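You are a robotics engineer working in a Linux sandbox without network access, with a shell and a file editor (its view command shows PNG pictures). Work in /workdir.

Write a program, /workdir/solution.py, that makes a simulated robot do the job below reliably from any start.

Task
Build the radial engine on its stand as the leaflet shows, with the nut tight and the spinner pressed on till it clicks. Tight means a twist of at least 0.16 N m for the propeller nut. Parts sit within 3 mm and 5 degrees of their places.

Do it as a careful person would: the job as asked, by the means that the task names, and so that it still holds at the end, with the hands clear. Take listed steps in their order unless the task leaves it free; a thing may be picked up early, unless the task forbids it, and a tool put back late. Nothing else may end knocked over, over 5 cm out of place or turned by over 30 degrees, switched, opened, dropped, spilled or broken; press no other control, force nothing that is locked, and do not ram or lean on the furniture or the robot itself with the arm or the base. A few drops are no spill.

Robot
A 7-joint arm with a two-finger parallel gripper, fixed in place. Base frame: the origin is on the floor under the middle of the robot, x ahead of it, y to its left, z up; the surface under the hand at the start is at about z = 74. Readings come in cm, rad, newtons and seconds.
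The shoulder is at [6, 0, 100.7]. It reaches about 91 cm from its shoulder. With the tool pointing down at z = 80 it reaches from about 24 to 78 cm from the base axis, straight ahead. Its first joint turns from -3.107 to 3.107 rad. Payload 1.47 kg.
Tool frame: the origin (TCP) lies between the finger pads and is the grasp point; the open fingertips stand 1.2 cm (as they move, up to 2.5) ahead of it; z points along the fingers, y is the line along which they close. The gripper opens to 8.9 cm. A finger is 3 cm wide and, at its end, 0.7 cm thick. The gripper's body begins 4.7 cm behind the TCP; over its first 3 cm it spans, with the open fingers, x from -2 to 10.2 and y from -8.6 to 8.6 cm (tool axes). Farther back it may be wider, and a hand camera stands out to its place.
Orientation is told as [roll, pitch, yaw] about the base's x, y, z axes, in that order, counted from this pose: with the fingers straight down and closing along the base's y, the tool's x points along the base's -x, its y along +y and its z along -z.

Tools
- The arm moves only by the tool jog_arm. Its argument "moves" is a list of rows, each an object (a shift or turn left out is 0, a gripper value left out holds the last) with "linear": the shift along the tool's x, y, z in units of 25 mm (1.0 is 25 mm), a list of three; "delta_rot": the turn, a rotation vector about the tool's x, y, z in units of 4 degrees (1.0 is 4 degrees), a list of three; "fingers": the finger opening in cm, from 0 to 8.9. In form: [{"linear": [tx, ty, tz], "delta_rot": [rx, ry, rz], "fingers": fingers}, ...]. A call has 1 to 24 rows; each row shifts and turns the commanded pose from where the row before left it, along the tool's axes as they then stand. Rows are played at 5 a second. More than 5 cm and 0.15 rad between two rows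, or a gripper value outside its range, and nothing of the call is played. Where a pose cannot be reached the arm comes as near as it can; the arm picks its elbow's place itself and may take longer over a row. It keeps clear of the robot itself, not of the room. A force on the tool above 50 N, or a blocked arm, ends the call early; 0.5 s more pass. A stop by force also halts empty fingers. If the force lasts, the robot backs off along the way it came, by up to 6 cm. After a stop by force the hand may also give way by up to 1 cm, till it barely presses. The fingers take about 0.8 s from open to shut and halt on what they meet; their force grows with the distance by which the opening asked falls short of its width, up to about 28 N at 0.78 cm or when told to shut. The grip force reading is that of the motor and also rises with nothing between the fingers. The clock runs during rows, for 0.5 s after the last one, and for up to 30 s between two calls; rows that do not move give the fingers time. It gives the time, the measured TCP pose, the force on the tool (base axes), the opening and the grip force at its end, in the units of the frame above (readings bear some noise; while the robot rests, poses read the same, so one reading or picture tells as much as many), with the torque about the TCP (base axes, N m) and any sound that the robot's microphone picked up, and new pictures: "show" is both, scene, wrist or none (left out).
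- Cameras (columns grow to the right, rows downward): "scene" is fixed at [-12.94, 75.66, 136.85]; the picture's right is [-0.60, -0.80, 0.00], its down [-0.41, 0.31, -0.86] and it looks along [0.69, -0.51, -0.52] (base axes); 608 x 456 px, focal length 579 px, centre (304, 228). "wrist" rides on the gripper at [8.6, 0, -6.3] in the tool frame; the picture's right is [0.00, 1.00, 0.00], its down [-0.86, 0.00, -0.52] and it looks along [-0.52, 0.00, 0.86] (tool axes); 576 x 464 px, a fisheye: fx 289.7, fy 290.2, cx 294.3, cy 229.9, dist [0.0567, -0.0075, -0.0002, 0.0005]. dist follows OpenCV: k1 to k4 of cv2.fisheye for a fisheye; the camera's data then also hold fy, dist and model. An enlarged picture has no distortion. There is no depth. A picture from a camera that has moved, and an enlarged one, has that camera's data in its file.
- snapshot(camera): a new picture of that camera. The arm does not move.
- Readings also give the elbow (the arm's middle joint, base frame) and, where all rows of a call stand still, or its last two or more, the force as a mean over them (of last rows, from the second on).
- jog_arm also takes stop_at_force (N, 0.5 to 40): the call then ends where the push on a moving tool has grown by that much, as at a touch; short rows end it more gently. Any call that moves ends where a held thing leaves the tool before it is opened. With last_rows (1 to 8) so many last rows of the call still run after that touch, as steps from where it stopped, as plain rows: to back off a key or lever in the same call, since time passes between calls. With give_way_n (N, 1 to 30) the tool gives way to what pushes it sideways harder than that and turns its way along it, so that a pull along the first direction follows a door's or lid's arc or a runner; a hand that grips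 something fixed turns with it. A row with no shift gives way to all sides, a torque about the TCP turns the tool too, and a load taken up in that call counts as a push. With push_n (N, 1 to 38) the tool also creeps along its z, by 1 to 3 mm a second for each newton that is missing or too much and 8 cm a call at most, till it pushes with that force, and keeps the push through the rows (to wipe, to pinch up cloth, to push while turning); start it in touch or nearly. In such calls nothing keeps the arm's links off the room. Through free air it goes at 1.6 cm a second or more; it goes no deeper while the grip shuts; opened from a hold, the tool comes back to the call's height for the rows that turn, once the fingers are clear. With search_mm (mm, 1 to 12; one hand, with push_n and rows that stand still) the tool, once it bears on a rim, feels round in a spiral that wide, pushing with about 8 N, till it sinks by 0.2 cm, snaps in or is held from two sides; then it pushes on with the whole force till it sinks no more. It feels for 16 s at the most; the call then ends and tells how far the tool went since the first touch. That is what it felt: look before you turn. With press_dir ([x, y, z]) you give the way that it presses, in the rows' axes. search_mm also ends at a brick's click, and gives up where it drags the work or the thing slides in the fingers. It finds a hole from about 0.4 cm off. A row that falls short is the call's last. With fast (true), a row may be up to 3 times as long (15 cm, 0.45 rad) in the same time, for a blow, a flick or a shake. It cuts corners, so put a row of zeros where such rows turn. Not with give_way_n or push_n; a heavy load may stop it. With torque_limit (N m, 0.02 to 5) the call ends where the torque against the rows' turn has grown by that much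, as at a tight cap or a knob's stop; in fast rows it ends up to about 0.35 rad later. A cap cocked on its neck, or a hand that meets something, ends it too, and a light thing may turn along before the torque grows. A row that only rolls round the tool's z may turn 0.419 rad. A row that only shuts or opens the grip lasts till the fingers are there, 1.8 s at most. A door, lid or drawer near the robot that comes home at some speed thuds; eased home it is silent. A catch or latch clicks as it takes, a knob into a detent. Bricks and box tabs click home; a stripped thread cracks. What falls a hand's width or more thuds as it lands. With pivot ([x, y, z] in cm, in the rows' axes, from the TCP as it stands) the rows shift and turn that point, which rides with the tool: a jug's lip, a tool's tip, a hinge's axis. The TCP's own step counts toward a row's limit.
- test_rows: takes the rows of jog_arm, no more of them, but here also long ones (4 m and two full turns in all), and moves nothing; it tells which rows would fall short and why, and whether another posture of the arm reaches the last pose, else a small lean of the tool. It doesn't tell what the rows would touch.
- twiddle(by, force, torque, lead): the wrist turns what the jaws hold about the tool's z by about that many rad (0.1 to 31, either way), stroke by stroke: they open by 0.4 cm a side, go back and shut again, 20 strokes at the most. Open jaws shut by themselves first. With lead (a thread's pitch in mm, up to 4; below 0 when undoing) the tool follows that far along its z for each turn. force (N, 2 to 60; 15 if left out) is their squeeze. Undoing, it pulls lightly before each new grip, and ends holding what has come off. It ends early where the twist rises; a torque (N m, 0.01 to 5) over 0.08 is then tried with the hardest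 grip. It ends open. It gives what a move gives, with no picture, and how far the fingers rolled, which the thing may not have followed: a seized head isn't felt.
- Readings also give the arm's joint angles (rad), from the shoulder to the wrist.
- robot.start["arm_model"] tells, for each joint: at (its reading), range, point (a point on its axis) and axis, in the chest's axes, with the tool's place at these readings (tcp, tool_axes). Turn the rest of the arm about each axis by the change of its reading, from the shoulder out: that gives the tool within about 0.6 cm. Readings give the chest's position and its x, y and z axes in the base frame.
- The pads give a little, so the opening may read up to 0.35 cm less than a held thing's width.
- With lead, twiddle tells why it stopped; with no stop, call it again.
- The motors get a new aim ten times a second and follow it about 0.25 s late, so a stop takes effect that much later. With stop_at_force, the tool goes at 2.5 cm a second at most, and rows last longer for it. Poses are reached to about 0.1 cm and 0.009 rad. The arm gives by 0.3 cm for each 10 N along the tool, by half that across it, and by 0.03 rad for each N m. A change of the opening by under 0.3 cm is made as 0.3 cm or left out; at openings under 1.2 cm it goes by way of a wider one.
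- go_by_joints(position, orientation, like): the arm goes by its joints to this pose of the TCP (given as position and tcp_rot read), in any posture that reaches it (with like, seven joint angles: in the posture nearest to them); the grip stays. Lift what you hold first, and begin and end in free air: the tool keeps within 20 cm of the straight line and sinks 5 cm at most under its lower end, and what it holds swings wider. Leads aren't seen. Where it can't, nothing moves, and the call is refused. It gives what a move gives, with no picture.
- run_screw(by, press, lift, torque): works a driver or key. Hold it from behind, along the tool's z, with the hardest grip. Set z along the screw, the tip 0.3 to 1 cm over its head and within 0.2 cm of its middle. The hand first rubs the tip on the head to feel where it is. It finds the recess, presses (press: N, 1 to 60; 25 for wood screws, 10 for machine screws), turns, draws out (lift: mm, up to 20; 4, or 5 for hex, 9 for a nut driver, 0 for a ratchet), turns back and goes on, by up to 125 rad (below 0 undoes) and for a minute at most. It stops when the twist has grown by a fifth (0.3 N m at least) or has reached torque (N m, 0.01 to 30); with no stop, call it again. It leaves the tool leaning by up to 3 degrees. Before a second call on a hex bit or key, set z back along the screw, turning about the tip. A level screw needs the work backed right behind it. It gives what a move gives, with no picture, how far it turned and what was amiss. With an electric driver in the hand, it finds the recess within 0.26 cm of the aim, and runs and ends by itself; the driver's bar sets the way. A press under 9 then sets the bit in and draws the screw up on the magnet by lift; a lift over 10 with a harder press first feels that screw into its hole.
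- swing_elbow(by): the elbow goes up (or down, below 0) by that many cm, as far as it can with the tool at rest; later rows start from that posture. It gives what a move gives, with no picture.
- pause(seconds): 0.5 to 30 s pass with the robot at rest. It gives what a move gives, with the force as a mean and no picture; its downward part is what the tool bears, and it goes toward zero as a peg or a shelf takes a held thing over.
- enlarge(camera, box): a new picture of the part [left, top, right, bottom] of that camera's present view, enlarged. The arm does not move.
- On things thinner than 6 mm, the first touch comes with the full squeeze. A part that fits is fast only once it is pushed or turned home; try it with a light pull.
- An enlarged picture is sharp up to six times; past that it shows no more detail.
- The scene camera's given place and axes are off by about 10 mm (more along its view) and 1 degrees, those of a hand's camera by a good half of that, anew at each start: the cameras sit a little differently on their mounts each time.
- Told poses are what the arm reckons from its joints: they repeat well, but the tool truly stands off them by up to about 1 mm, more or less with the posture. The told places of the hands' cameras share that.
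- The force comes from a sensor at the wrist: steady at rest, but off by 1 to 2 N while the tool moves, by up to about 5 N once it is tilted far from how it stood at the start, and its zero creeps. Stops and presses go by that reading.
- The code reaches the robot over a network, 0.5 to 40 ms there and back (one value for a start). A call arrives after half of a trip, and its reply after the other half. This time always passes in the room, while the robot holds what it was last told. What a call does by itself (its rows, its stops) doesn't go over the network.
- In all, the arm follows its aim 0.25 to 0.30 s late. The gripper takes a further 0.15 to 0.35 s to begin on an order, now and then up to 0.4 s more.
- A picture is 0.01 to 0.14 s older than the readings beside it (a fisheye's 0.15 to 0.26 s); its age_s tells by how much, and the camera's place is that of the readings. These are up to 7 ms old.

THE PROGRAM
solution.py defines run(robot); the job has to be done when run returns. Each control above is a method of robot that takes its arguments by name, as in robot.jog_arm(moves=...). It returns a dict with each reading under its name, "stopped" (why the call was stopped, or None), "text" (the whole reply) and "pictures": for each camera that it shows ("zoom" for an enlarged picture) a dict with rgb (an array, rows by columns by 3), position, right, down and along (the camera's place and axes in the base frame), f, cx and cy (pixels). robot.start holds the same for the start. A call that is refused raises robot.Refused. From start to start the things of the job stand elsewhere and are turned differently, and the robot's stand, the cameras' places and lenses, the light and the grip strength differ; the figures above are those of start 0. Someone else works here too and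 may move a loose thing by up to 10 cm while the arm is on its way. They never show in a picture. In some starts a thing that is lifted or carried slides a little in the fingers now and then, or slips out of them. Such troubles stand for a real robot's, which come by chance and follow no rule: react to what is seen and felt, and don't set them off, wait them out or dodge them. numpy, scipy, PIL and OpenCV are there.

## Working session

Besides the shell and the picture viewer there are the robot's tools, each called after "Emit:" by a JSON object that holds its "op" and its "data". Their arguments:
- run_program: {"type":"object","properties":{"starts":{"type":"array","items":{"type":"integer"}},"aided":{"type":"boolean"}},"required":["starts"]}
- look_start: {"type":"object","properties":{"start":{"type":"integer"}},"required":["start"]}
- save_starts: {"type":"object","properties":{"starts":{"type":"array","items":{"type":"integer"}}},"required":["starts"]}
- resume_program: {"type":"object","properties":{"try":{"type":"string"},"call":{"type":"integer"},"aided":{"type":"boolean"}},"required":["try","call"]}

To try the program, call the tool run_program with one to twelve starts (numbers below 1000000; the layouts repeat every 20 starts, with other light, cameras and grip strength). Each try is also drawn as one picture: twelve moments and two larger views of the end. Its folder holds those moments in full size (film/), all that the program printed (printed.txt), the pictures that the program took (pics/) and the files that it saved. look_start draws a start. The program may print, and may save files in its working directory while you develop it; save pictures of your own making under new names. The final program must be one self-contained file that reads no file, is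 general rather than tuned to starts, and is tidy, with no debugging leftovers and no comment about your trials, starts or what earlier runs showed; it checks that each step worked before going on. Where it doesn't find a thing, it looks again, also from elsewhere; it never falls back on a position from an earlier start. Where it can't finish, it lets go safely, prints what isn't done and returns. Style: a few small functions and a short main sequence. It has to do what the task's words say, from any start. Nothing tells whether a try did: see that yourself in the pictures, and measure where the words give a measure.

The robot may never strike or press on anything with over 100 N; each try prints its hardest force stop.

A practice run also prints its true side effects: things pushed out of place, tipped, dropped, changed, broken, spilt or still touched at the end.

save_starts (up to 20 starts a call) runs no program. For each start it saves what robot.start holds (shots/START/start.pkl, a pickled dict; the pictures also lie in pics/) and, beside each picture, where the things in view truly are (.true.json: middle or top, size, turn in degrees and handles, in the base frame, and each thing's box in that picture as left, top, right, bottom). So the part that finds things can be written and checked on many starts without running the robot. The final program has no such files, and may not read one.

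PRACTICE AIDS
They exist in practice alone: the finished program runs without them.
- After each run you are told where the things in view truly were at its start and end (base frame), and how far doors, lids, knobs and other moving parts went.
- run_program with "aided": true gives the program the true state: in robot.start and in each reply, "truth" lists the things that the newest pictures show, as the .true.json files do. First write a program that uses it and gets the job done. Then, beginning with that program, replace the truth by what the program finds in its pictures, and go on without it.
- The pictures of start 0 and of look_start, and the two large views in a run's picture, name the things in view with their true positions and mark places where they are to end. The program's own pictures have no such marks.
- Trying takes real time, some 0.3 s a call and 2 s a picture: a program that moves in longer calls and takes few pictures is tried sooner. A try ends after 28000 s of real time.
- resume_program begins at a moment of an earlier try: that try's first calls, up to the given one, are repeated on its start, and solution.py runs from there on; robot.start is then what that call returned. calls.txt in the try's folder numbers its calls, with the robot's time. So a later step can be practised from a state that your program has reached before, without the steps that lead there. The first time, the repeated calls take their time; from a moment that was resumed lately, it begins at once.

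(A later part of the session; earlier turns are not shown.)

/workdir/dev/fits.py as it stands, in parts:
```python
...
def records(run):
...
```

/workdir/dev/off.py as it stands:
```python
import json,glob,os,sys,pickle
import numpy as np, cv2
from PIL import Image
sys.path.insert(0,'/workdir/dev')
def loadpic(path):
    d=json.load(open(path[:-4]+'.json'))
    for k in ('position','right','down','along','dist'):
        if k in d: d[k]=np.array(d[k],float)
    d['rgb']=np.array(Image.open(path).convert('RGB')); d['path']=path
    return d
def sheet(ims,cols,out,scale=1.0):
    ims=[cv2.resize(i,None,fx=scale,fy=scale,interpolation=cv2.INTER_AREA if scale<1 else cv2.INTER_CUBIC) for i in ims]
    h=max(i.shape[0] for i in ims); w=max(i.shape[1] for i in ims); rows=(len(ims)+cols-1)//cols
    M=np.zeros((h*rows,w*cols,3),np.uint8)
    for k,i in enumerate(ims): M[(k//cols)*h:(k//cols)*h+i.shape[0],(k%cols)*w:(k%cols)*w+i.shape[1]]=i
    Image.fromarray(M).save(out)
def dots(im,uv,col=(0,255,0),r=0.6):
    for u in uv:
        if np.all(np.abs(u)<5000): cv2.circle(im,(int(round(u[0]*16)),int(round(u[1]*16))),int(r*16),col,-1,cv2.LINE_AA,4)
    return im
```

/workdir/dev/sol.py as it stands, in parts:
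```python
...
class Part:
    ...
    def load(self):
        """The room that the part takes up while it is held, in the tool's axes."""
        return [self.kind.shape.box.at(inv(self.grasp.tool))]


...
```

```bash
cd /workdir && ls runs | tail -12; ls runs/021_start3; for s in 3 5 6 7 8 9 10 11; do echo "== $s"; grep -n "TROUBLE" runs/021_start$s/log.txt | cut -c1-170 | head -8; done
```

```text
019_start2
019_start3
019_start4
020_start4
021_start10
021_start11
021_start3
021_start5
021_start6
021_start7
021_start8
021_start9
bench.pkl
calls.txt
film
film.png
fits.pkl
log.txt
pics
points.pkl
printed.txt
solution.py
== 3
135:[274 t441] install TROUBLE the cylinder does not sit right post [ 1.15 42.3  88.34  3.05 -0.   -0.41] w 8.89 q [ 1.17 -0.23 -0.01  2.71  0.12  0.26  2.94] F [0.4, -0.
142:[302 t497] install TROUBLE the hand cannot get at the cylinder post [ 1.14 42.51 84.23  2.88 -0.    0.  ] w 8.89 q [ 0.56  0.06  0.59  2.38 -0.05  0.72  2.92] F [0.1,
149:[330 t550] install TROUBLE no cylinder where it was expected post [ 0.04 72.11 84.16  0.82 -0.    0.4 ] w 8.89 q [ 0.23  0.84 -0.17  1.28 -0.27  0.79  1.07] F [0.0, -
156:[358 t605] install TROUBLE no cylinder where it was expected post [ 0.13 75.59 83.02  0.91 -0.    0.7 ] w 8.89 q [ 0.34  0.96 -0.15  1.17 -0.72  0.78  1.52] F [0.0, 0
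164:[387 t663] install TROUBLE no cylinder where it was expected post [ 0.1  74.28 83.72  0.88  0.01  0.55] w 8.89 q [ 0.04  0.93  0.26  1.18 -0.87  0.9   1.47] F [0.2, 0
170:[410 t699] install TROUBLE the hand cannot get at the cylinder post [  2.04  57.38 104.9    1.69  -0.     0.25] w 8.89 q [ 1.63  0.48  0.73  1.28 -0.54  1.59  1.98] F
== 5
24:[45 t97] take TROUBLE the fingers met something on the way to the exhaust ring post [-0.07 54.22 77.87  1.5  -0.19  0.  ] w 2.56 q [ 0.07  0.63 -0.16  1.71  0.09  1.01
106:[221 t383] install TROUBLE the hand cannot get at the cylinder post [ 0.28 52.37 88.19  1.19 -0.   -0.  ] w 8.83 q [ 0.6   0.29 -0.34  1.95  0.12  0.93  1.11] F [0.2,
112:[244 t421] install TROUBLE the hand cannot get at the cylinder post [  1.46  57.38 104.88   1.69  -0.     0.25] w 8.83 q [ 1.25  0.41  0.42  1.3  -0.4   1.54  1.91] F
118:[267 t461] install TROUBLE the hand cannot get at the cylinder post [ -0.34  54.39 104.87   1.7    0.     0.25] w 8.83 q [ 0.39  0.34 -0.78  1.49 -0.01  1.43  1.68] F
124:[290 t502] install TROUBLE the hand cannot get at the cylinder post [  1.47  50.36 104.9    1.7    0.     0.25] w 8.83 q [ 0.87  0.17  0.79  1.66 -0.36  1.45  1.94] F
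130:[313 t543] install TROUBLE the hand cannot get at the cylinder post [ -0.34  57.34 104.79   1.69   0.     0.24] w 8.83 q [ 0.28  0.46 -0.72  1.33  0.05  1.47  1.63] F
136:[336 t583] install TROUBLE the hand cannot get at the cylinder post [  1.47  54.4  104.77   1.69  -0.     0.25] w 8.83 q [ 0.97  0.35  0.75  1.46 -0.47  1.52  1.98] F
== 6
109:[201 t326] install TROUBLE the hand cannot get at the cylinder post [  0.29  53.98 108.07  -1.57  -0.     0.  ] w 8.86 q [ 0.26  0.22  0.02  1.44 -0.    1.48 -1.57] F
115:[223 t363] install TROUBLE the hand cannot get at the cylinder post [ -0.82  50.3  104.79  -1.7   -0.     0.25] w 8.86 q [-0.5   0.13 -0.47  1.67  0.3   1.43 -1.9 ] F
121:[246 t403] install TROUBLE the hand cannot get at the cylinder post [  0.99  57.41 104.7   -1.69  -0.     0.25] w 8.86 q [ 0.35  0.48  0.76  1.32 -0.07  1.48 -1.62] F
127:[269 t443] install TROUBLE the hand cannot get at the cylinder post [ -0.81  54.28 104.71  -1.69  -0.     0.25] w 8.86 q [-0.33  0.33 -0.73  1.48  0.45  1.51 -1.97] F
134:[294 t492] install TROUBLE the hand cannot get at the cylinder post [  0.98  53.99 107.99  -1.57  -0.     0.  ] w 8.86 q [ 0.94  0.22  0.04  1.44 -0.01  1.48 -1.57] F
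140:[316 t526] install TROUBLE the hand cannot get at the cylinder post [ -0.81  57.16 104.66  -1.69   0.     0.25] w 8.86 q [-0.44  0.45 -0.65  1.31  0.5   1.57 -1.96] F
== 7
269:[552 t1025] install TROUBLE the arm fell short post [ 0.96 53.55 91.69 -0.09  0.01 -0.01] w 3.18 q [ 0.55  0.29  0.45  1.84 -0.13  1.04  0.01] F [1.0, 0.8, 0.4]
276:[577 t1075] install TROUBLE the arm fell short post [ 1.15 62.75 86.12 -0.47  0.   -0.38] w 4.0 q [ 1.21  1.27 -0.01  0.32 -0.14  1.9  -0.44] F [1.2, 0.7, 0.4]
278:[579 t1078] clear_hand TROUBLE the arm fell short post [ 1.15 62.72 86.37 -0.47  0.   -0.38] w 4.81 q [ 1.22  1.23 -0.01  0.38 -0.14  1.88 -0.43] F [1.0, 0.7, 0.2]
280:[581 t1080] clear_hand TROUBLE the arm fell short post [ 1.15 62.76 87.15 -0.47  0.   -0.37] w 5.59 q [ 1.23  1.18 -0.08  0.46 -0.08  1.84 -0.44] F [1.0, 0.7, 0.3]
282:[583 t1082] clear_hand TROUBLE the arm fell short post [ 1.15 62.76 87.4  -0.47  0.   -0.37] w 6.4 q [ 1.23  1.18 -0.08  0.45 -0.08  1.85 -0.44] F [0.8, 0.5, 0.3]
284:[585 t1084] clear_hand TROUBLE the arm fell short post [ 1.15 62.72 87.59 -0.47  0.   -0.37] w 7.22 q [ 1.23  1.18 -0.08  0.44 -0.08  1.86 -0.45] F [1.4, 0.9, 0.3]
== 8
35:[64 t122] install TROUBLE no cam gear where it was expected post [-0.48 61.76 86.92 -1.27  0.   -0.  ] w 8.89 q [-0.64  0.6   0.21  1.5  -0.14  1.06 -1.19] F [-0.2, 0.
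208:[459 t755] install TROUBLE the propeller does not sit right post [-0.37 52.02 92.68 -1.17 -0.    0.02] w 8.89 q [-0.2   0.2  -0.19  1.92  0.06  1.02 -1.22] F [0.1, -0
214:[482 t794] install TROUBLE the hand cannot get at the propeller post [ -1.44  57.33 104.76  -1.69   0.     0.25] w 8.89 q [-1.15  0.43 -0.54  1.3   0.45  1.55 -1.94] 
220:[505 t832] install TROUBLE no propeller in sight post [  0.36  54.39 104.65  -1.7   -0.     0.25] w 8.89 q [-0.35  0.34  0.74  1.49  0.02  1.43 -1.7 ] F [-0.4, -0.6, 
226:[528 t871] install TROUBLE no propeller in sight post [ -1.46  50.33 104.74  -1.71  -0.01   0.26] w 8.89 q [-0.84  0.17 -0.8   1.67  0.37  1.45 -1.96] F [-0.4, -0.5, 
233:[557 t929] install TROUBLE no propeller where it was expected post [-1.39 80.27 81.44 -0.08  0.    1.  ] w 8.89 q [-1.72  1.21  0.78  1.24  0.9  -0.4  -1.51] F [0.2, 
240:[585 t984] install TROUBLE no propeller where it was expected post [-1.47 76.27 84.53 -0.16 -0.    0.4 ] w 8.89 q [-1.29  0.93 -0.29  1.18  0.45  0.69 -0.42] F [0.1, 
== 9
189:[402 t673] set_down TROUBLE stopped in row 7: the held thing left the tool; the commanded pose is now the measured one post [ 1.38 64.76 83.85 -0.82 -0.    0.2 ] w 0.
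205:[450 t758] install TROUBLE the propeller is not to be seen in its place post [ 1.19 57.73 92.33 -1.17 -0.   -0.6 ] w 8.87 q [ 1.47  0.69 -0.11  1.25 -0.43  1.57 -0.92
212:[477 t810] install TROUBLE no propeller where it was expected post [ 1.32 56.11 84.58 -1.5  -0.    0.01] w 8.87 q [ 1.35  0.43 -0.04  1.83  0.03  0.88 -1.52] F [0.3, 
219:[504 t863] install TROUBLE no propeller where it was expected post [ 1.48 57.96 84.38 -1.33 -0.   -0.01] w 8.87 q [ 1.55  0.5  -0.08  1.73  0.04  0.91 -1.35] F [0.2, 
226:[531 t915] install TROUBLE no propeller where it was expected post [ 1.52 58.03 85.01 -1.34 -0.    0.  ] w 8.87 q [ 1.52  0.48  0.01  1.74 -0.    0.92 -1.34] F [0.5, 
233:[558 t966] install TROUBLE no propeller where it was expected post [ 1.35 56.43 84.46 -1.46  0.   -0.  ] w 8.87 q [ 1.43  0.45 -0.08  1.81  0.05  0.89 -1.49] F [0.5, 
== 10
191:[414 t654] set_down TROUBLE stopped in row 6: the held thing left the tool; the commanded pose is now the measured one post [ 1.19 68.69 85.86 -0.1  -0.    0.4 ] w 0.
254:[575 t1082] install TROUBLE the arm fell short post [ 0.93 63.37 91.19 -0.12  0.   -0.01] w 3.28 q [ 0.7   0.64  0.33  1.33 -0.21  1.21 -0.  ] F [0.2, 0.7, -0.6]
261:[603 t1138] install TROUBLE no spinner where it was expected post [ 1.18 68.21 80.83  1.44 -0.01  1.01] w 8.88 q [ 1.88  1.28 -0.84  1.05 -0.21  1.17  1.83] F [0.1, 0
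268:[631 t1190] install TROUBLE no spinner where it was expected post [ 1.18 70.23 82.2   1.44  0.    0.85] w 8.88 q [ 1.52  1.15 -0.21  0.88 -0.68  1.31  1.93] F [0.0, 0
275:[658 t1239] install TROUBLE no spinner where it was expected post [ 1.05 71.78 84.74  0.   -0.   -0.  ] w 8.88 q [ 1.02  1.19  0.13  0.52 -0.13  1.43  0.04] F [0.0, 0
277:[661 t1242] clear_hand TROUBLE the arm fell short post [ 1.05 71.57 87.71  0.   -0.    0.01] w 8.88 q [ 1.03  1.21  0.13  0.4  -0.12  1.52  0.03] F [-0.1, 0.7, -0.6]
279:[663 t1244] clear_hand TROUBLE the arm fell short post [ 1.05 71.38 88.63  0.   -0.    0.01] w 8.88 q [ 1.03  1.18  0.1   0.44 -0.1   1.52  0.02] F [-0.1, 0.3, -0.7]
== 11
33:[61 t120] install TROUBLE the exhaust ring does not sit right post [ 0.46 49.77 92.18  1.6   0.18  0.04] w 8.84 q [ 1.47  0.05 -1.    2.2  -0.    0.74  1.61] F [0.1, 0
39:[85 t160] install TROUBLE no exhaust ring in sight post [ -0.44  50.51 104.85   1.71  -0.     0.25] w 8.84 q [ 0.07  0.14 -0.42  1.66 -0.19  1.41  1.82] F [0.4, -0.1, 
45:[108 t200] install TROUBLE no exhaust ring in sight post [  1.35  57.49 104.83   1.69  -0.     0.25] w 8.84 q [ 1.    0.46  0.64  1.28 -0.5   1.58  1.96] F [0.2, -0.1,
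51:[131 t240] install TROUBLE no exhaust ring in sight post [ -0.44  54.43 104.75   1.69   0.01   0.25] w 8.84 q [ 0.31  0.34 -0.79  1.5  -0.01  1.42  1.68] F [0.1, -0.2,
57:[154 t279] install TROUBLE no exhaust ring in sight post [  1.37  50.45 104.88   1.71  -0.     0.25] w 8.84 q [ 0.71  0.19  0.85  1.65 -0.38  1.46  1.96] F [-0.2, -0.5
63:[177 t319] install TROUBLE no exhaust ring in sight post [ -0.45  57.45 104.89   1.69  -0.     0.25] w 8.84 q [ 0.16  0.47 -0.71  1.31  0.05  1.48  1.64] F [-0.1, -0.4
```

```bash
cd /workdir && sed -n 112,142p runs/021_start3/log.txt | cut -c1-230; echo; sed -n 18,33p runs/021_start11/log.txt | cut -c1-230
```

```text
[224 t364] sink (0.0s) True goal 1.50 h 1.52
[224 t364] enter (0.3s) post [ 1.28 47.   81.84 -2.21 -0.   -0.01] w 2.54 q [ 0.64  0.28  0.65  2.23 -0.28  0.7  -2.  ] F [-0.4, 0.1, 0.1]
[224 t364] sink (0.0s) True goal 2.00 h 1.52
[225 t365] sink (0.0s) True goal 0.40 h 0.41
[226 t366]     feel False left [-0.02  0.03  0.15] F [-0.2, -0.2, 0.3] M [0.01, 0.08, -0.01]
[227 t367] sink (0.0s) True goal -0.10 h 0.03
[233 t375]   fit cylinder q=0.82 d=[-0.01  0.02 -0.1 ] r(deg)=[ 0.38 -2.11  0.04] err [ 0.07 -0.1  -0.  ] yaw 0.2 truetilt 2
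[233 t375] install (0.7s) =====cylinder
[233 t375] CHECKPOINT cylinder
[238 t384]   fit cylinder q=0.76 d=[ 0.16  0.05 -0.  ] r(deg)=[-0.    0.   -1.17] err [ 0.1  -0.11 -0.  ] yaw 0.2 truetilt 0
[244 t393] take (0.0s) cylinder post [ 1.63 77.15 80.95  0.54  0.01  0.4 ] w 6.44 q [ 1.67  1.05 -0.01  1.01 -0.3   0.76  0.77] F [0.5, 0.1, -0.5]
[249 t403] set_down (0.0s) post [ 1.68 60.25 84.17  0.56  0.    0.4 ] w 8.03 q [ 1.82  0.42 -0.11  1.99 -0.43  0.44  0.97] F [0.8, 0.0, -0.1]
[253 t410]   fit cylinder q=0.80 d=[ 0.15 -0.04 -0.  ] r(deg)=[-0.   -0.    0.01] err [ 0.1  -0.06 -0.  ] yaw -0.1 truetilt 0
[259 t419] take (0.0s) cylinder post [ 1.64 62.08 80.96  2.09  0.   -0.  ] w 2.54 q [ 1.8   0.69 -0.2   1.54  0.16  0.93  2.  ] F [0.2, -0.3, -0.6]
[259 t419] plan_seat (0.0s) drop 0.00
[262 t425]   fit cylinder q=0.74 d=[ 0.26 -0.04  0.94] r(deg)=[ 0.24 23.36  0.71] err [-0.07 -0.38  0.23] yaw -0.9 truetilt 23
[265 t429]     feel False left [-0.05 -0.12  0.84] F [0.4, 0.0, -0.5] M [-0.01, 0.09, 0.02]
[266 t431] sink (0.0s) True goal 1.50 h 1.59
[266 t431] enter (0.4s) post [ 1.15 43.43 82.27  3.05  0.   -0.41] w 2.5 q [ 1.31  0.01 -0.09  2.69  0.38  0.03  2.73] F [0.9, -0.3, -0.5]
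[266 t431] sink (0.0s) True goal 2.00 h 1.59
[267 t432] sink (0.0s) True goal 0.40 h 0.40
[268 t434] sink (0.0s) True goal -0.10 h -0.12
[274 t441]   fit cylinder q=0.40 d=[ 0.86  0.7  -0.08] r(deg)=[ 1.79 -0.47  0.27] err [1.28 2.13 2.01] yaw -18.2 truetilt 40
[274 t441] install TROUBLE the cylinder does not sit right post [ 1.15 42.3  88.34  3.05 -0.   -0.41] w 8.89 q [ 1.17 -0.23 -0.01  2.71  0.12  0.26  2.94] F [0.4, -0.3, -0.4]
[277 t444] clear_hand (0.0s) post [ 1.15 41.06 97.08  3.05 -0.   -0.41] w 8.89 q [ 1.06 -0.47  0.07  2.62  0.14  0.58  2.94] F [0.5, -0.3, -0.5]
[278 t448] withdraw (0.0s) post [  1.15  54.05 108.03   1.57  -0.    -0.  ] w 8.89 q [ 1.18  0.23 -0.03  1.43  0.01  1.49  1.57] F [0.2, 0.0, -0.1]
[297 t482]   TRUTH aust ring[26.3, 48.1, 76.3]/0 cam gear[26.4, 48.1, 79.3]/0 nose case[27.8, 30.4, 75.5]/0 tion ring[57.7, 10.7, 74.5]/0 ve washer[40.6, 21.2, 74.5]/0 propeller[14.4, 79.4, 74.6]/0 re washer[63.6, 25.3, 74.4]/0  c
[297 t482] find_parts (5.3s) propeller[14.4 78.8] nose case[27.9 30.3] ignition ri[57.8 10.4] cylinder[23.5 38.7] spinner[49.1 45.4] pressure wa[63.6 25. ] propeller n[42.3 14.6] drive washe[40.7 21. ]
[297 t482] CHECKPOINT cylinder
[302 t497]   fit cylinder q=0.36 d=[ 2.29  1.95 -0.  ] r(deg)=[ 0.   -0.    9.94] err [ 1.94  0.2  -1.5 ] yaw -88.6 truetilt 40
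[302 t497] install TROUBLE the hand cannot get at the cylinder post [ 1.14 42.51 84.23  2.88 -0.    0.  ] w 8.89 q [ 0.56  0.06  0.59  2.38 -0.05  0.72  2.92] F [0.1, -0.4, -0.2]

[35 t66] calibrate (0.0s) mount [-0.04 -0.11 -1.5 ] [ 0.09 -7.44  1.03] stand [57.09 25.05 73.95] -0.25 err 0.45
[35 t66]   TRUTH 
[35 t66] find_parts (5.2s) exhaust rin[66.6  8.2] propeller[64.8 49. ] nose case[49.  2.] ignition ri[ 65.8 -16.8] cylinder[54.8 36.2] cylinder[45.2 40. ] cylinder[40.6 48.4] cylinder[51.8 51.4] cylinder[42.2 23.6] cylinder[53.4 6
[35 t66] CHECKPOINT exhaust ring
[39 t84]   fit exhaust ring q=0.56 d=[0.04 0.18 0.  ] r(deg)=[ 0. -0. -0.] err [0.04 0.09 0.  ] yaw 0.0 truetilt 0
[45 t94] take (0.0s) exhaust ring post [ 0.12 55.4  81.14  1.44  0.2  -0.  ] w 1.44 q [ 0.87  0.53 -0.78  2.05  0.7   0.6   0.94] F [0.1, 0.0, -0.7]
[45 t94] plan_seat (0.0s) drop 0.00
[48 t99]   fit exhaust ring q=0.46 d=[-0.03 -0.72 -0.03] r(deg)=[ 1.26 -2.47 -0.03] err [ 0.58  0.34 -0.15] yaw 0.0 truetilt 4
[51 t103] sink (0.0s) True goal 11.80 h 11.77
[51 t103] enter (0.4s) post [ 0.46 49.89 90.22  1.6   0.18  0.04] w 1.4 q [ 1.44  0.11 -0.97  2.22  0.07  0.68  1.56] F [-0.1, 0.0, -0.6]
[52 t108] sink (0.0s) True goal 2.00 h 2.03
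[53 t110] sink (0.0s) True goal 0.40 h 0.45
[54 t111]     feel False left [-0.03  0.03  0.21] F [-0.1, 0.2, -0.1] M [-0.04, 0.03, 0.0]
[55 t112] sink (0.0s) True goal -0.10 h 0.11
[61 t120]   fit exhaust ring q=0.53 d=[ 0.01 -0.32 -0.06] r(deg)=[-0.56  0.39 -0.  ] err [ 0.63 -0.1  -0.31] yaw 0.0 truetilt 2
[61 t120] install TROUBLE the exhaust ring does not sit right post [ 0.46 49.77 92.18  1.6   0.18  0.04] w 8.84 q [ 1.47  0.05 -1.    2.2  -0.    0.74  1.61] F [0.1, 0.0, -0.2]
```

```bash
cd /workdir && cat dev/show.py dev/fits.py; ls shots/0 shots/0/pics; ls runs/021_start3/film; head -c 1500 runs/021_start3/calls.txt
```

```text
from fits import *
ims=[]
for a in sys.argv[1:]:
    run,sel=a.split(':'); R=records(run)
    for s in sel.split(','):
        ims+=[draw(r) for r in R if (str(r['pic'])==s if s.isdigit() else s in r['name'])]
ims=ims[:12]; n=len(ims)
sheet(ims,min(n,3 if n<=6 else 4),'/workdir/v/a.png',0.9 if n<=6 else 0.65)
from off import *
from sol import *
np.set_printoptions(suppress=True,linewidth=200,precision=2)
SH={k.name:k.shape for k in ORDER}; SH['stand']=STAND
def records(run):
    d=glob.glob(f'/workdir/runs/{run}*')[0]; out=[]
    with open(d+'/fits.pkl','rb') as f:
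        while True:
            try: r=pickle.load(f)
            except EOFError: break
            r['dir']=d; out.append(r)
    pics=sorted(glob.glob(d+'/pics/*zoom.png'),key=lambda p:int(os.path.basename(p).split('_')[0]))
    keys=sorted({r['pic'] for r in out}); pics=pics[-len(keys):] if len(pics)>=len(keys) else pics
    every=sorted(glob.glob(d+'/pics/*.png'),key=lambda p:int(os.path.basename(p).split('_')[0])); every=[p for p in every if not os.path.basename(p).startswith('000_')]
    for r in out: r['path']=every[r['npic']-1] if 'npic' in r else pics[keys.index(r['pic'])]
    return out
def view_of(r): return View(loadpic(r['path']),r['mount'])
def scr(r): return [b.at(r['tool']) for b in fingers(r['width'])]
def draw(r,pose=None,v=None,label=''):
    v=v or view_of(r); pose=r['pose'] if pose is None else pose; sh=SH[r['name']]
    P,_=sh.edges(pose,v.eye,scr(r)); im=dots(v.rgb.copy(),v.project(apply(pose,P)),r=1.0)
    cv2.putText(im,f"{r['pic']} {r['name']} {r['q']:.2f} {label}",(5,20),0,0.6,(255,0,0),2); return im
if __name__=='__main__':
    R=records(sys.argv[1]); sel=sys.argv[2:]
    if sel and sel[0].isdigit(): R=[r for r in R if str(r['pic']) in sel]
    elif sel: R=[r for r in R if any(s in r['name'] for s in sel)]
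    R=R[-12:]; n=len(R)
    sheet([draw(r) for r in R],min(n,3 if n<=6 else 4),'/workdir/v/a.png',0.9 if n<=6 else 0.7)
shots/0:
pics
start.pkl

shots/0/pics:
000_scene.json
000_scene.png
000_scene.true.json
000_wrist.json
000_wrist.png
000_wrist.true.json
00_0s.png
01_29s.png
02_80s.png
03_105s.png
04_132s.png
05_168s.png
06_235s.png
07_295s.png
08_367s.png
09_454s.png
10_629s.png
11_706s.png
1 3.4 s jog_arm
2 6.7 s go_by_joints
3 9.4 s jog_arm
4 10.9 s pause
5 10.9 s snapshot
6 14.3 s jog_arm
7 15.8 s pause
8 15.8 s snapshot
9 19.2 s jog_arm
10 20.7 s pause
11 20.7 s snapshot
12 24.0 s jog_arm
13 25.5 s pause
14 25.5 s snapshot
15 28.9 s jog_arm
16 30.4 s pause
17 30.4 s snapshot
18 33.8 s jog_arm
19 35.2 s pause
20 35.2 s snapshot
21 41.7 s jog_arm
22 43.2 s pause
23 43.2 s enlarge
24 47.2 s jog_arm
25 48.7 s pause
26 48.7 s enlarge
27 52.3 s jog_arm
28 53.8 s pause
29 53.8 s enlarge
30 57.2 s jog_arm
31 58.7 s pause
32 58.7 s enlarge
33 61.6 s jog_arm
34 63.1 s pause
35 63.1 s enlarge
36 79.6 s jog_arm
37 80.3 s jog_arm
38 81.8 s pause
39 81.8 s enlarge
40 82.9 s jog_arm
41 84.4 s jog_arm
42 85.6 s jog_arm
43 88.3 s jog_arm
44 89.7 s jog_arm
45 91.4 s jog_arm
46 94.9 s jog_arm
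47 96.4 s pause
48 96.4 s enlarge
49 97.6 s jog_arm
50 98.5 s jog_arm
51 100.9 s jog_arm
52 105.4 s jog_arm
53 107.1 s jog_arm
54 108.8 s jog_arm
55 109.7 s jog_arm
56 111.2 s jog_arm
57 112.5 s jog_arm
58 114.0 s jog_arm
59 115.6 s jog_arm
60 117.1 s pause
61 117.1 s enlarge
62 120.0 s jog_arm
63 120.7 s jog_arm
64 122.2 s pause
65 122.2 s enlarge
66 123.2 s jog_arm
67 125.0 s jog_arm
68 126.1 s jog_arm
69 128.9 s jog_arm
70 130.2 s jog_arm
71 132.2 s jog_arm
72 135.3 s jog_arm
73 136.8 s pause
74 136.8 s enlarge
75 137.9 s jog_arm
76 138.9 s jog_arm
77 141.2 s jog_arm
78 144.4 s jog_arm
79 145.9 s jog_arm
80 147.2 s jog_arm
81 148.7 s jog_arm
82 150.1 s jog_arm
83 151.2 s jog_arm
84 153
```

```bash
cd /workdir/dev && python show.py 021_start3:262,274 021_start11:39,48,61 021_start9:propeller; grep -n "fit propeller\|take\|STOP" ../runs/021_start9/log.txt | tail -22 | cut -c1-200
```

```text
67:[143 t258] take (0.0s) cylinder post [ 0.93 60.39 81.02  2.63  0.   -0.  ] w 2.51 q [ 1.4   0.71 -0.59  1.62  0.46  0.94  2.36] F [0.3, -0.1, -0.4]
79:[168 t298] take (0.0s) cylinder post [ 1.39 46.54 80.98 -2.01  0.   -0.  ] w 2.51 q [ 1.16  0.24  0.22  2.25 -0.09  0.67 -1.94] F [0.0, 0.1, -0.3]
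91:[192 t333] take (0.0s) cylinder post [ 1.51 62.14 81.05  0.76  0.    0.  ] w 2.51 q [ 1.62  0.68 -0.14  1.54  0.11  0.92  0.7 ] F [0.2, 0.0, -0.5]
103:[216 t369] take (0.0s) cylinder post [ 1.48 69.91 80.45 -0.58 -0.   -0.  ] w 6.45 q [ 1.44  1.03  0.08  0.94 -0.08  1.18 -0.54] F [0.3, -0.2, -0.5]
107:[231 t396] take (0.0s) cylinder post [ 1.45 62.62 81.01  0.98  0.    0.  ] w 2.51 q [ 1.59  0.71 -0.18  1.5   0.14  0.94  0.9 ] F [0.1, -0.2, -0.5]
119:[257 t440] take (0.0s) cylinder post [ 1.7  62.41 80.96 -0.83 -0.    0.01] w 2.51 q [ 1.55  0.7   0.19  1.52 -0.14  0.93 -0.74] F [0.1, -0.3, -0.3]
132:[282 t481] take (0.0s) cylinder post [ 1.6  77.32 80.9   0.18  0.    0.39] w 6.45 q [ 1.67  1.01 -0.09  1.1  -0.01  0.64  0.23] F [0.3, 0.2, -0.8]
135:[297 t507] take (0.0s) cylinder post [ 1.61 62.02 80.98 -1.36 -0.   -0.  ] w 2.48 q [ 1.43  0.69  0.23  1.54 -0.18  0.93 -1.25] F [0.1, 0.0, -0.5]
151:[326 t554] take (0.0s) nose case post [ 0.62 44.28 81.72  1.4   0.    0.01] w 3.97 q [ 1.44  0.23 -0.82  2.33  0.26  0.67  1.21] F [0.3, 0.0, -1.2]
163:[351 t595] take (0.0s) ignition ring post [ 0.58 61.18 80.58  1.36  0.   -0.  ] w 5.61 q [ 1.07  0.77 -0.64  1.57  0.53  0.98  1.05] F [0.3, 0.1, -0.6]
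175:[376 t634] take (0.0s) drive washer post [ 1.25 40.2  80.92  1.51  0.    0.  ] w 2.76 q [ 1.86  0.07 -0.61  2.49  0.07  0.59  1.46] F [0.2, 0.0, -0.6]
186:[395 t661]   fit propeller q=0.59 d=[ 0.22  0.04 -0.  ] r(deg)=[ 0.    0.   -1.42] err [-0.1   0.07  0.05] yaw 1.0 truetilt 0
187:[401 t671] take (0.0s) propeller post [ 1.29 74.76 80.91 -0.24  0.    0.2 ] w 2.57 q [ 1.34  1.06 -0.12  0.93  0.19  0.96 -0.34] F [0.3, 0.5, -2.8]
188:[402 t671]   STOP jog_arm stopped in row 7: the held thing left the tool; the commanded pose is now the measured one [18.54, 63.53, 83.85] F [-0.4, 0.1, -0.7]
195:[429 t726]   fit propeller q=0.43 d=[ 1.04 -1.24  0.  ] r(deg)=[ 0.    0.   -3.94] err [ 0.45 -0.37 -1.15] yaw 2.5 truetilt 13
196:[435 t736] take (0.0s) propeller post [ 1.34 67.29 80.78 -0.94  0.01  0.  ] w 2.6 q [ 1.34  0.89 -0.01  1.18  0.02  1.08 -0.95] F [-0.3, -2.1, -4.7]
198:[438 t741]   fit propeller q=0.54 d=[-0.9  -0.29 -0.01] r(deg)=[ 0.3  34.68  0.04] err [ 0.66 -1.07 -1.04] yaw -5.5 truetilt 38
204:[450 t758]   fit propeller q=0.27 d=[-0.71  0.71 -0.06] r(deg)=[-1.15 -3.1   0.98] err [ 7.29 -2.03  6.85] yaw -23.8 truetilt 16
211:[477 t810]   fit propeller q=0.27 d=[ 2.42 -0.5   0.  ] r(deg)=[-0.   -0.    1.15] err [ 1.    0.12 -3.05] yaw 2.3 truetilt 16
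218:[504 t863]   fit propeller q=0.27 d=[ 0.22 -0.29  0.  ] r(deg)=[-0.  -0.   0.2] err [-10.41   3.54  -3.05] yaw 1.3 truetilt 16
225:[531 t915]   fit propeller q=0.27 d=[ 1.45 -0.61  0.  ] r(deg)=[-0.   -0.   -0.55] err [-11.3    3.63  -3.05] yaw 3.6 truetilt 16
232:[558 t966]   fit propeller q=0.21 d=[-2.6  1.  -0. ] r(deg)=[0.   0.   1.45] err [-6.14  2.32 -3.05] yaw 2.6 truetilt 16
```

View /workdir/v/a.png

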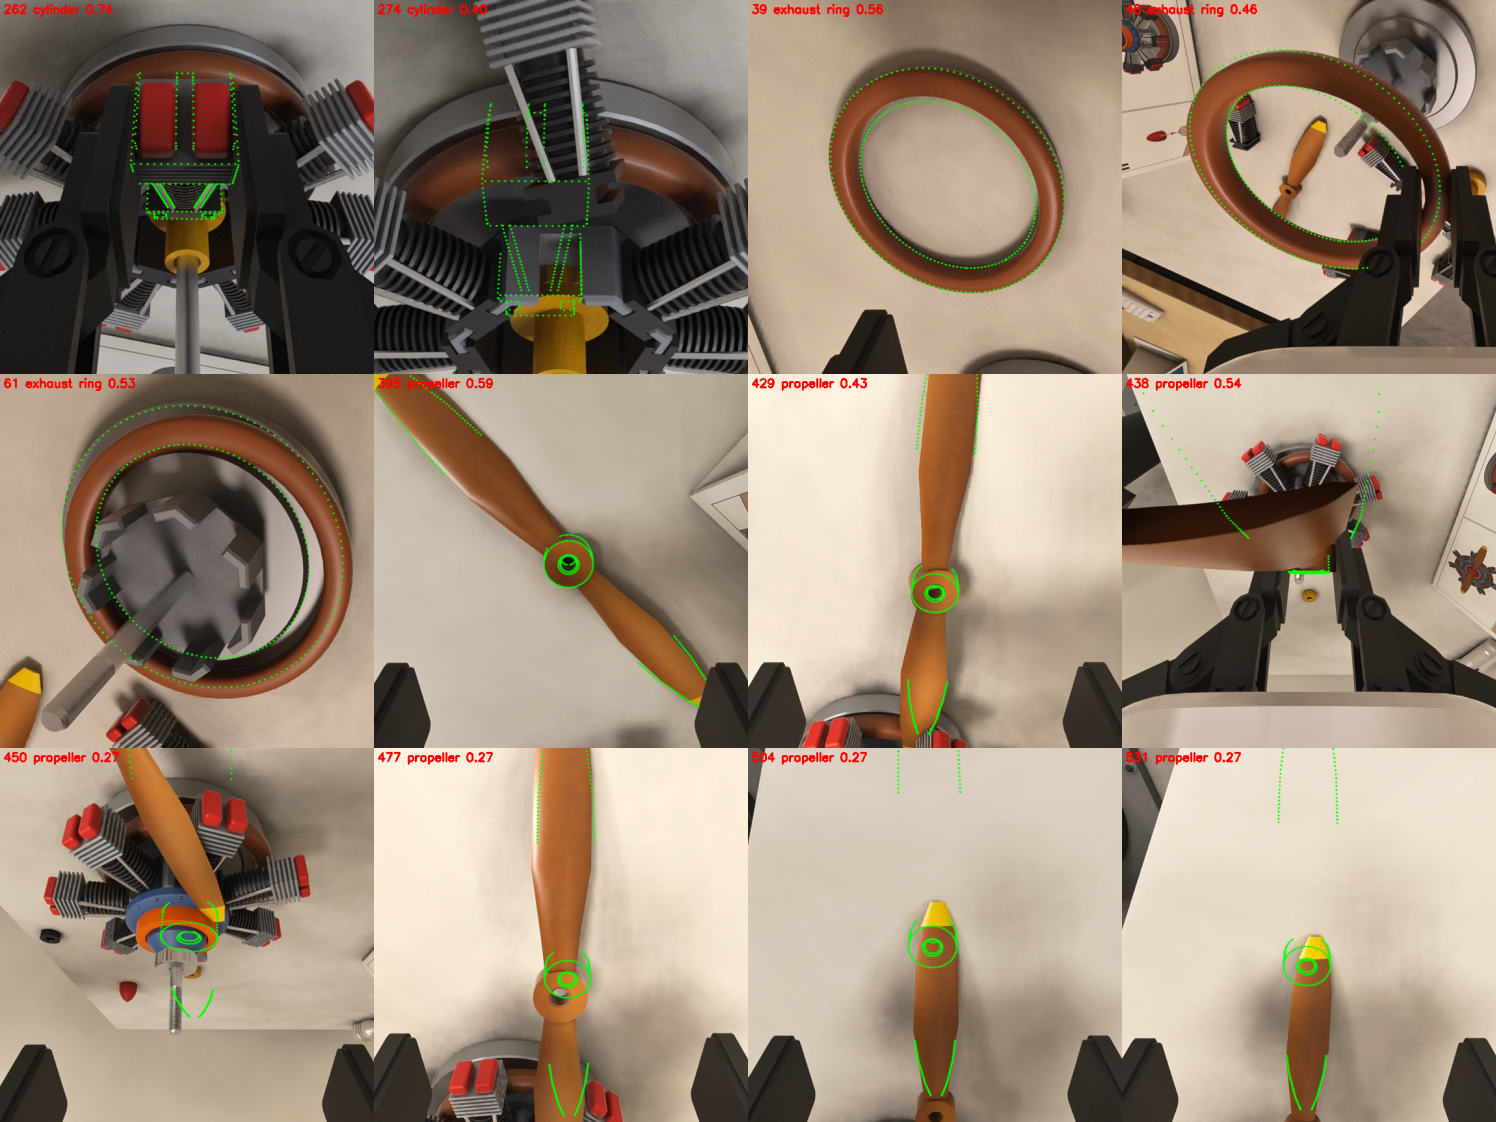

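```bash
cd /workdir/dev && cat > t1.py <<'E'
from fits import *
for run in sys.argv[1:]:
    last=None
    for r in records(run):
        T=[t for t in r['truth'] or [] if t['name'] in('crankcase stand',)]
        for t in T:
            k=(tuple(t['centre']),t['yaw'])
            if k!=last: print(run,r['pic'],r['name'],k); last=k
E
python t1.py 021_start3 021_start9 021_start5 021_start6 021_start7 021_start8 021_start10 021_start11; cat ../runs/021_start3/printed.txt | tail -5; python - <<'E'
import json
d=json.load(open('/workdir/shots/3/pics/000_scene.true.json'))
for t in (d if isinstance(d,list) else d.get('things',d)): print(t)
E
```

```text
Trouble: no cylinder where it was expected
Trouble: no cylinder where it was expected
Trouble: no cylinder where it was expected
Trouble: the hand cannot get at the cylinder
Not mounted: cylinder, nose case, ignition ring, drive washer, propeller, pressure washer, propeller nut, spinner
{'name': 'exhaust ring', 'centre': [42.3, 36.3, 74.7], 'size': [12.4, 12.4, 1.4], 'yaw': -42.0, 'tilt': 0, 'foot_top_z': [74.0, 75.4], 'box': [291, 181, 343, 221]}
{'name': 'cam gear', 'centre': [11.3, 42.5, 75.7], 'size': [3.3, 3.3, 3.4], 'yaw': 98.0, 'tilt': 0, 'foot_top_z': [74.0, 77.4], 'box': [322, 305, 339, 325]}
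{'name': 'nose case', 'centre': [27.8, 30.4, 75.5], 'size': [7.2, 7.0, 3.0], 'yaw': -41.0, 'tilt': 0, 'foot_top_z': [74.0, 77.0], 'box': [345, 229, 377, 256]}
{'name': 'ignition ring', 'centre': [57.7, 10.7, 74.5], 'size': [5.6, 5.5, 1.0], 'yaw': -30.0, 'tilt': 0, 'foot_top_z': [74.0, 75.0], 'box': [383, 133, 405, 150]}
{'name': 'drive washer', 'centre': [40.6, 21.2, 74.5], 'size': [2.8, 2.8, 1.0], 'yaw': -176.0, 'tilt': 0, 'foot_top_z': [74.0, 75.0], 'box': [374, 189, 386, 199]}
{'name': 'two-blade propeller', 'centre': [14.4, 79.4, 74.6], 'size': [27.0, 2.7, 1.3], 'yaw': 139.0, 'tilt': 0, 'foot_top_z': [74.0, 75.3], 'box': [90, 293, 182, 412]}
{'name': 'pressure washer', 'centre': [63.6, 25.3, 74.4], 'size': [2.2, 2.2, 0.8], 'yaw': -126.0, 'tilt': 0, 'foot_top_z': [74.0, 74.8], 'box': [330, 134, 339, 141]}
{'name': 'engine cylinder', 'centre': [27.5, 63.3, 75.2], 'size': [6.4, 2.5, 2.4], 'yaw': 79.0, 'tilt': 0, 'foot_top_z': [74.0, 76.4], 'box': [197, 265, 229, 282]}
{'name': 'engine cylinder', 'centre': [16.5, 36.9, 75.2], 'size': [6.4, 2.5, 2.4], 'yaw': 122.0, 'tilt': 0, 'foot_top_z': [74.0, 76.4], 'box': [335, 272, 363, 302]}
{'name': 'engine cylinder', 'centre': [9.1, 68.0, 75.2], 'size': [6.4, 2.5, 2.4], 'yaw': 28.0, 'tilt': 0, 'foot_top_z': [74.0, 76.4], 'box': [187, 339, 218, 374]}
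{'name': 'engine cylinder', 'centre': [9.5, 52.6, 75.2], 'size': [6.4, 2.5, 2.4], 'yaw': 73.0, 'tilt': 0, 'foot_top_z': [74.0, 76.4], 'box': [265, 326, 300, 344]}
{'name': 'engine cylinder', 'centre': [6.1, 58.8, 75.2], 'size': [6.4, 2.5, 2.4], 'yaw': -145.0, 'tilt': 0, 'foot_top_z': [74.0, 76.4], 'box': [238, 342, 271, 374]}
{'name': 'engine cylinder', 'centre': [-1.6, 64.8, 75.2], 'size': [6.4, 2.5, 2.4], 'yaw': 85.0, 'tilt': 0, 'foot_top_z': [74.0, 76.4], 'box': [210, 395, 249, 418]}
{'name': 'engine cylinder', 'centre': [1.6, 77.1, 75.2], 'size': [6.4, 2.5, 2.4], 'yaw': -28.0, 'tilt': 0, 'foot_top_z': [74.0, 76.4], 'box': [142, 386, 170, 429]}
{'name': 'propeller nut', 'centre': [42.1, 14.8, 74.5], 'size': [2.8, 2.8, 1.1], 'yaw': 96.0, 'tilt': 0, 'foot_top_z': [74.0, 75.1], 'box': [396, 179, 408, 190]}
{'name': 'spinner', 'centre': [49.0, 45.6, 75.4], 'size': [2.8, 2.7, 2.9], 'yaw': 87.0, 'tilt': 0, 'foot_top_z': [74.0, 76.9], 'box': [267, 181, 278, 195]}
```

```bash
cd /workdir/dev && cat > t1.py <<'E'
from fits import *
for run in sys.argv[1:]:
    last={}
    for r in records(run):
        T=[t for t in r['truth'] or [] if t['name'] in('cam gear','exhaust ring') and (t['centre'][2]>76)]
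        for t in T:
            k=(tuple(t['centre']),t['yaw'],t['tilt'])
            if k!=last.get(t['name']): print(run,r['pic'],r['name'],'|',t['name'],k); last[t['name']]=k
E
python t1.py 021_start3 021_start6 021_start9| awk '{ $1=""; print}'; sed -n 255,270p ../runs/021_start3/calls.txt
```

```text
 48 exhaust ring | exhaust ring ((26.1, 46.8, 90.2), -18.0, 0)
 61 exhaust ring | exhaust ring ((26.0, 47.3, 76.3), -18.0, 0)
 74 cam gear | cam gear ((26.0, 47.3, 91.3), 90.0, 0)
 86 cam gear | cam gear ((26.2, 47.4, 79.3), 101.0, 0)
 274 cylinder | exhaust ring ((26.3, 48.1, 76.3), -18.0, 0)
 274 cylinder | cam gear ((26.4, 48.1, 79.3), 101.0, 0)
 48 exhaust ring | exhaust ring ((57.4, 9.9, 90.9), 15.0, 6)
 63 exhaust ring | exhaust ring ((58.6, 10.2, 78.5), 18.0, 24)
 76 cam gear | cam gear ((57.0, 10.0, 91.2), 154.0, 0)
 88 cam gear | cam gear ((57.0, 10.1, 79.3), 149.0, 0)
 113 cylinder | exhaust ring ((57.7, 9.7, 76.5), 20.0, 2)
 48 exhaust ring | exhaust ring ((29.5, 50.5, 90.3), 72.0, 1)
 63 exhaust ring | exhaust ring ((29.6, 51.0, 76.3), 72.0, 0)
 76 cam gear | cam gear ((29.7, 50.9, 91.5), -37.0, 0)
 88 cam gear | cam gear ((29.7, 50.9, 79.3), -37.0, 0)
 438 propeller | exhaust ring ((33.7, 46.7, 76.5), 42.0, 2)
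 438 propeller | cam gear ((33.2, 46.0, 79.3), -63.0, 0)
255 412.3 s jog_arm
256 413.5 s jog_arm
257 416.2 s jog_arm
258 417.4 s jog_arm
259 419.1 s jog_arm
260 423.9 s jog_arm
261 425.4 s pause
262 425.4 s enlarge
263 426.9 s jog_arm
264 428.0 s jog_arm
265 429.1 s jog_arm
266 431.0 s jog_arm
267 432.4 s jog_arm
268 433.7 s jog_arm
269 435.1 s jog_arm
270 436.6 s jog_arm
```

```bash
cd /workdir && sed -n 186,197p runs/021_start10/log.txt | cut -c1-330; sed -n 186,196p runs/021_start9/log.txt | cut -c1-500; grep "find_parts" runs/021_start9/log.txt | head -1 | cut -c1-400;  grep "find_parts" runs/021_start10/log.txt | head -1 | cut -c1-400; grep calibrate runs/021_start10/log.txt | tail -1
```

```text
[403 t638] install (0.6s) =====drive washer
[403 t638] CHECKPOINT propeller
[407 t642]   fit propeller q=0.73 d=[ 0.12  0.12 -0.  ] r(deg)=[ 0.  0. -1.] err [-0.16  0.06  0.05] yaw 0.5 truetilt 0
[413 t652] take (0.0s) propeller post [ 1.14 77.77 81.21 -0.51  0.    0.41] w 2.52 q [ 0.83  1.13  0.53  0.97 -0.32  0.77 -0.47] F [0.5, 0.4, -2.9]
[414 t652]   STOP jog_arm stopped in row 6: the held thing left the tool; the commanded pose is now the measured one [31.79, 63.66, 85.86] F [0.4, 0.5, -0.1]
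[414 t654] set_down TROUBLE stopped in row 6: the held thing left the tool; the commanded pose is now the measured one post [ 1.19 68.69 85.86 -0.1  -0.    0.4 ] w 0.0 q [ 0.83  0.65  0.41  1.66 -0.38  0.5   0.12] F [0.4, 0.5, -0.1]
[417 t658] clear_hand (0.0s) post [ 1.18 67.46 94.69 -0.1  -0.    0.4 ] w 0.8 q [ 0.77  0.49  0.48  1.64 -0.29  0.67  0.06] F [0.3, 0.5, -0.5]
[418 t662] withdraw (0.0s) post [  1.19  53.98 108.01   1.57   0.    -0.  ] w 0.8 q [ 0.97  0.23  0.25  1.44 -0.06  1.48  1.61] F [0.6, 0.4, -0.4]
[436 t694]   TRUTH aust ring[43.7, 51.0, 76.3]/0 cam gear[43.8, 50.9, 79.3]/0 nose case[43.8, 51.0, 81.5]/0 tion ring[43.9, 50.9, 81.3]/0 ve washer[43.8, 50.9, 83.5]/0 propeller[31.4, 65.9, 74.6]/0 re washer[64.6, 15.9, 74.4]/0  cylinder[38.4, 49.0, 78.7]/2  cylinder[38.9, 54.0, 78.7]/2  cylinder[47.9, 55.0, 78.7]/2  cylinder[42
[436 t694] find_parts (3.8s) propeller[30.8 66. ] spinner[56.6 30.1] pressure wa[64.3 16. ] propeller n[46.8 40.1]
[436 t694] CHECKPOINT propeller
[441 t709]   fit propeller q=0.66 d=[ 0.37 -0.06 -0.  ] r(deg)=[0.   0.   0.68] err [-0.27  0.06  0.05] yaw 0.4 truetilt 0
[395 t661]   fit propeller q=0.59 d=[ 0.22  0.04 -0.  ] r(deg)=[ 0.    0.   -1.42] err [-0.1   0.07  0.05] yaw 1.0 truetilt 0
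[401 t671] take (0.0s) propeller post [ 1.29 74.76 80.91 -0.24  0.    0.2 ] w 2.57 q [ 1.34  1.06 -0.12  0.93  0.19  0.96 -0.34] F [0.3, 0.5, -2.8]
[402 t671]   STOP jog_arm stopped in row 7: the held thing left the tool; the commanded pose is now the measured one [18.54, 63.53, 83.85] F [-0.4, 0.1, -0.7]
[402 t673] set_down TROUBLE stopped in row 7: the held thing left the tool; the commanded pose is now the measured one post [ 1.38 64.76 83.85 -0.82 -0.    0.2 ] w 0.0 q [ 1.3   0.64  0.04  1.55  0.17  0.82 -0.97] F [-0.4, 0.1, -0.7]
[405 t677] clear_hand (0.0s) post [ 1.37 64.38 92.82 -0.82 -0.    0.2 ] w 0.81 q [ 1.28  0.53  0.05  1.48  0.15  1.02 -0.94] F [-0.2, 0.4, -0.4]
[406 t680] withdraw (0.0s) post [  1.37  53.97 108.01  -1.57  -0.    -0.  ] w 0.81 q [ 1.23  0.22  0.16  1.44 -0.04  1.48 -1.54] F [0.2, 0.2, -0.5]
[424 t711]   TRUTH aust ring[29.6, 51.0, 76.3]/0 cam gear[29.7, 50.9, 79.3]/0 nose case[29.7, 50.9, 81.5]/0 tion ring[29.7, 50.9, 81.3]/0 ve washer[29.7, 50.9, 83.5]/0 propeller[21.0, 65.9, 75.8]/13 re washer[32.1, 25.7, 74.4]/0  cylinder[33.8, 55.0, 78.7]/2  cylinder[35.4, 50.3, 78.7]/2  cylinder[24.3, 49.0, 78.7]/2  cylinder[27.8, 45.5, 78.7]/2  cylinder[24.8, 54.0, 78.7]/2  cylinder[32.8, 46.0, 78.7]/2  cylinder[29.0, 56.7, 78.7]/2 eller nut[50.6, 29.7, 74.5]/0 spinner[48.3, 17.7, 75.4]/0
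[424 t711] find_parts (3.7s) propeller[20.4 66.8] spinner[48.2 17.8] pressure wa[32.2 25.8] propeller n[50.4 29.7]
[424 t711] CHECKPOINT propeller
[429 t726]   fit propeller q=0.43 d=[ 1.04 -1.24  0.  ] r(deg)=[ 0.    0.   -3.94] err [ 0.45 -0.37 -1.15] yaw 2.5 truetilt 13
[435 t736] take (0.0s) propeller post [ 1.34 67.29 80.78 -0.94  0.01  0.  ] w 2.6 q [ 1.34  0.89 -0.01  1.18  0.02  1.08 -0.95] F [-0.3, -2.1, -4.7]
[35 t65] find_parts (5.0s) exhaust rin[46.7 40.2] propeller[26.2 72. ] nose case[42.4 25.6] ignition ri[57.2 33.4] cylinder[ 9.  60.9] cylinder[16.  46.1] cylinder[-0.9 61.2] cylinder[12.2 69.6] cylinder[20.9 61. ] cylinder[ 3.7 77.2] cylinder[41.2 59.1] spinner[48.2 17.8] pressure wa[32.1 26. ] cam gear[10.6 52.3] propeller n[50.4 29.7] drive washe[18.7 38.1]
[32 t60] find_parts (6.1s) exhaust rin[61.8 41.3] propeller[38.2 70.7] nose case[77.5 34.8] ignition ri[73.4 17.2] cylinder[33.2 57.7] cylinder[38.9 39.5] cylinder[31.9 66.9] cylinder[16.1 60. ] cylinder[ 7.7 70. ] cylinder[23.9 72.8] cylinder[47.3 30.6] spinner[56.7 30.3] pressure wa[64.5 16.2] cam gear[68.5 26.8] propeller n[46.6 40.3] drive washe[51.7 20.9]
[32 t60] calibrate (0.0s) mount [0.35 0.12 0.59] [-5.28  8.55 -9.53] stand [43.65 50.99 73.98] 45.37 err 0.69
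```

```bash
cd /workdir && grep -h "take (0.0s) propeller post" runs/019*/log.txt runs/021*/log.txt | cut -c1-170; for n in "exhaust ring" "cam gear" "nose case" "ignition ring" "drive washer" "pressure washer" "propeller nut" spinner cylinder; do grep -h "take (0.0s) $n post" runs/019*/log.txt runs/021*/log.txt | sed 's/.*F \[//; s/\]//' | awk -F, -v n="$n" '{s+=$3; c++} END {print n, s/c, c}'; done; grep -h "fit .*" runs/019*/log.txt runs/021*/log.txt | grep -v stand | awk '{print}' | python3 -c "
import sys,re
for l in sys.stdin:
    m=re.search(r'fit (.*) q=([\d.]+) d=\[(.*?)\] r\(deg\)=\[(.*?)\]',l)
    r=[float(x) for x in m[4].split()]
    if abs(r[1])>4 or abs(r[0])>4: print(l[:170].strip())
"
```

```text
[372 t601] take (0.0s) propeller post [-0.43 50.94 80.8  -1.24  0.01  0.  ] w 2.59 q [-0.69  0.37  0.27  2.07 -0.14  0.73 -1.15] F [-0.3, -0.4, -0.1]
[437 t712] take (0.0s) propeller post [ 0.78 78.94 81.31  0.09  0.    0.39] w 2.61 q [ 0.64  1.11  0.28  0.93 -0.39  0.75  0.27] F [-0.9, -0.3, -0.9]
[452 t737] take (0.0s) propeller post [ 0.8  62.63 80.9   0.6   0.    0.  ] w 2.61 q [ 0.61  0.71  0.25  1.51 -0.2   0.94  0.71] F [-0.9, -0.1, -0.6]
[413 t652] take (0.0s) propeller post [ 1.14 77.77 81.21 -0.51  0.    0.41] w 2.52 q [ 0.83  1.13  0.53  0.97 -0.32  0.77 -0.47] F [0.5, 0.4, -2.9]
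[447 t718] take (0.0s) propeller post [ 1.21 70.33 81.13  0.05  0.    0.2 ] w 2.52 q [ 0.95  0.87  0.37  1.32 -0.39  0.81  0.26] F [0.5, 0.6, -1.0]
[462 t743] take (0.0s) propeller post [ 1.27 62.61 80.91 -0.68  0.    0.  ] w 2.52 q [ 0.85  0.78  0.55  1.5  -0.45  0.99 -0.43] F [0.7, 0.5, -0.7]
[414 t662] take (0.0s) propeller post [ 1.35 77.49 81.19 -0.13  0.    0.41] w 2.59 q [ 1.17  1.03  0.28  1.1  -0.26  0.64 -0.03] F [0.6, 0.9, -0.1]
[429 t688] take (0.0s) propeller post [ 1.33 62.01 80.86 -0.84 -0.    0.  ] w 2.52 q [ 0.99  0.73  0.45  1.54 -0.36  0.95 -0.62] F [1.0, 0.6, -0.3]
[426 t704] take (0.0s) propeller post [-0.07 77.16 81.27 -0.38 -0.    0.41] w 2.61 q [-0.07  1.01 -0.04  1.08  0.3   0.7  -0.6 ] F [-0.5, -0.1, -0.3]
[441 t730] take (0.0s) propeller post [-0.11 61.76 80.91  0.29  0.01  0.  ] w 2.61 q [ 0.11  0.69 -0.27  1.56  0.22  0.92  0.15] F [0.1, -0.3, -0.2]
[401 t671] take (0.0s) propeller post [ 1.29 74.76 80.91 -0.24  0.    0.2 ] w 2.57 q [ 1.34  1.06 -0.12  0.93  0.19  0.96 -0.34] F [0.3, 0.5, -2.8]
[435 t736] take (0.0s) propeller post [ 1.34 67.29 80.78 -0.94  0.01  0.  ] w 2.6 q [ 1.34  0.89 -0.01  1.18  0.02  1.08 -0.95] F [-0.3, -2.1, -4.7]
exhaust ring -0.557143 14
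cam gear -0.2 10
nose case -0.714286 7
ignition ring -0.416667 6
drive washer -0.416667 6
pressure washer -0.22 5
propeller nut -0.52 5
spinner -0.25 4
cylinder -0.363291 79
[147 t244]   fit cylinder q=0.81 d=[0.01 0.09 0.78] r(deg)=[-0.27 13.81  0.36] err [ 0.04 -0.12  0.04] yaw -0.8 truetilt 13
[262 t425]   fit cylinder q=0.74 d=[ 0.26 -0.04  0.94] r(deg)=[ 0.24 23.36  0.71] err [-0.07 -0.38  0.23] yaw -0.9 truetilt 23
[185 t328]   fit cylinder q=0.82 d=[0.14 0.03 0.05] r(deg)=[0.06 4.1  0.01] err [0.04 0.03 0.08] yaw -0.3 truetilt 3
[48 t97]   fit exhaust ring q=0.41 d=[-0.28 -1.27  0.09] r(deg)=[ 1.08 -4.79 -0.03] err [-1.23 -0.2  -0.43] yaw 0.0 truetilt 6
[127 t223]   fit cylinder q=0.84 d=[0.13 0.01 0.13] r(deg)=[-0.05  4.01  1.01] err [-0.01  0.14  0.13] yaw -0.2 truetilt 4
[438 t741]   fit propeller q=0.54 d=[-0.9  -0.29 -0.01] r(deg)=[ 0.3  34.68  0.04] err [ 0.66 -1.07 -1.04] yaw -5.5 truetilt 38
```

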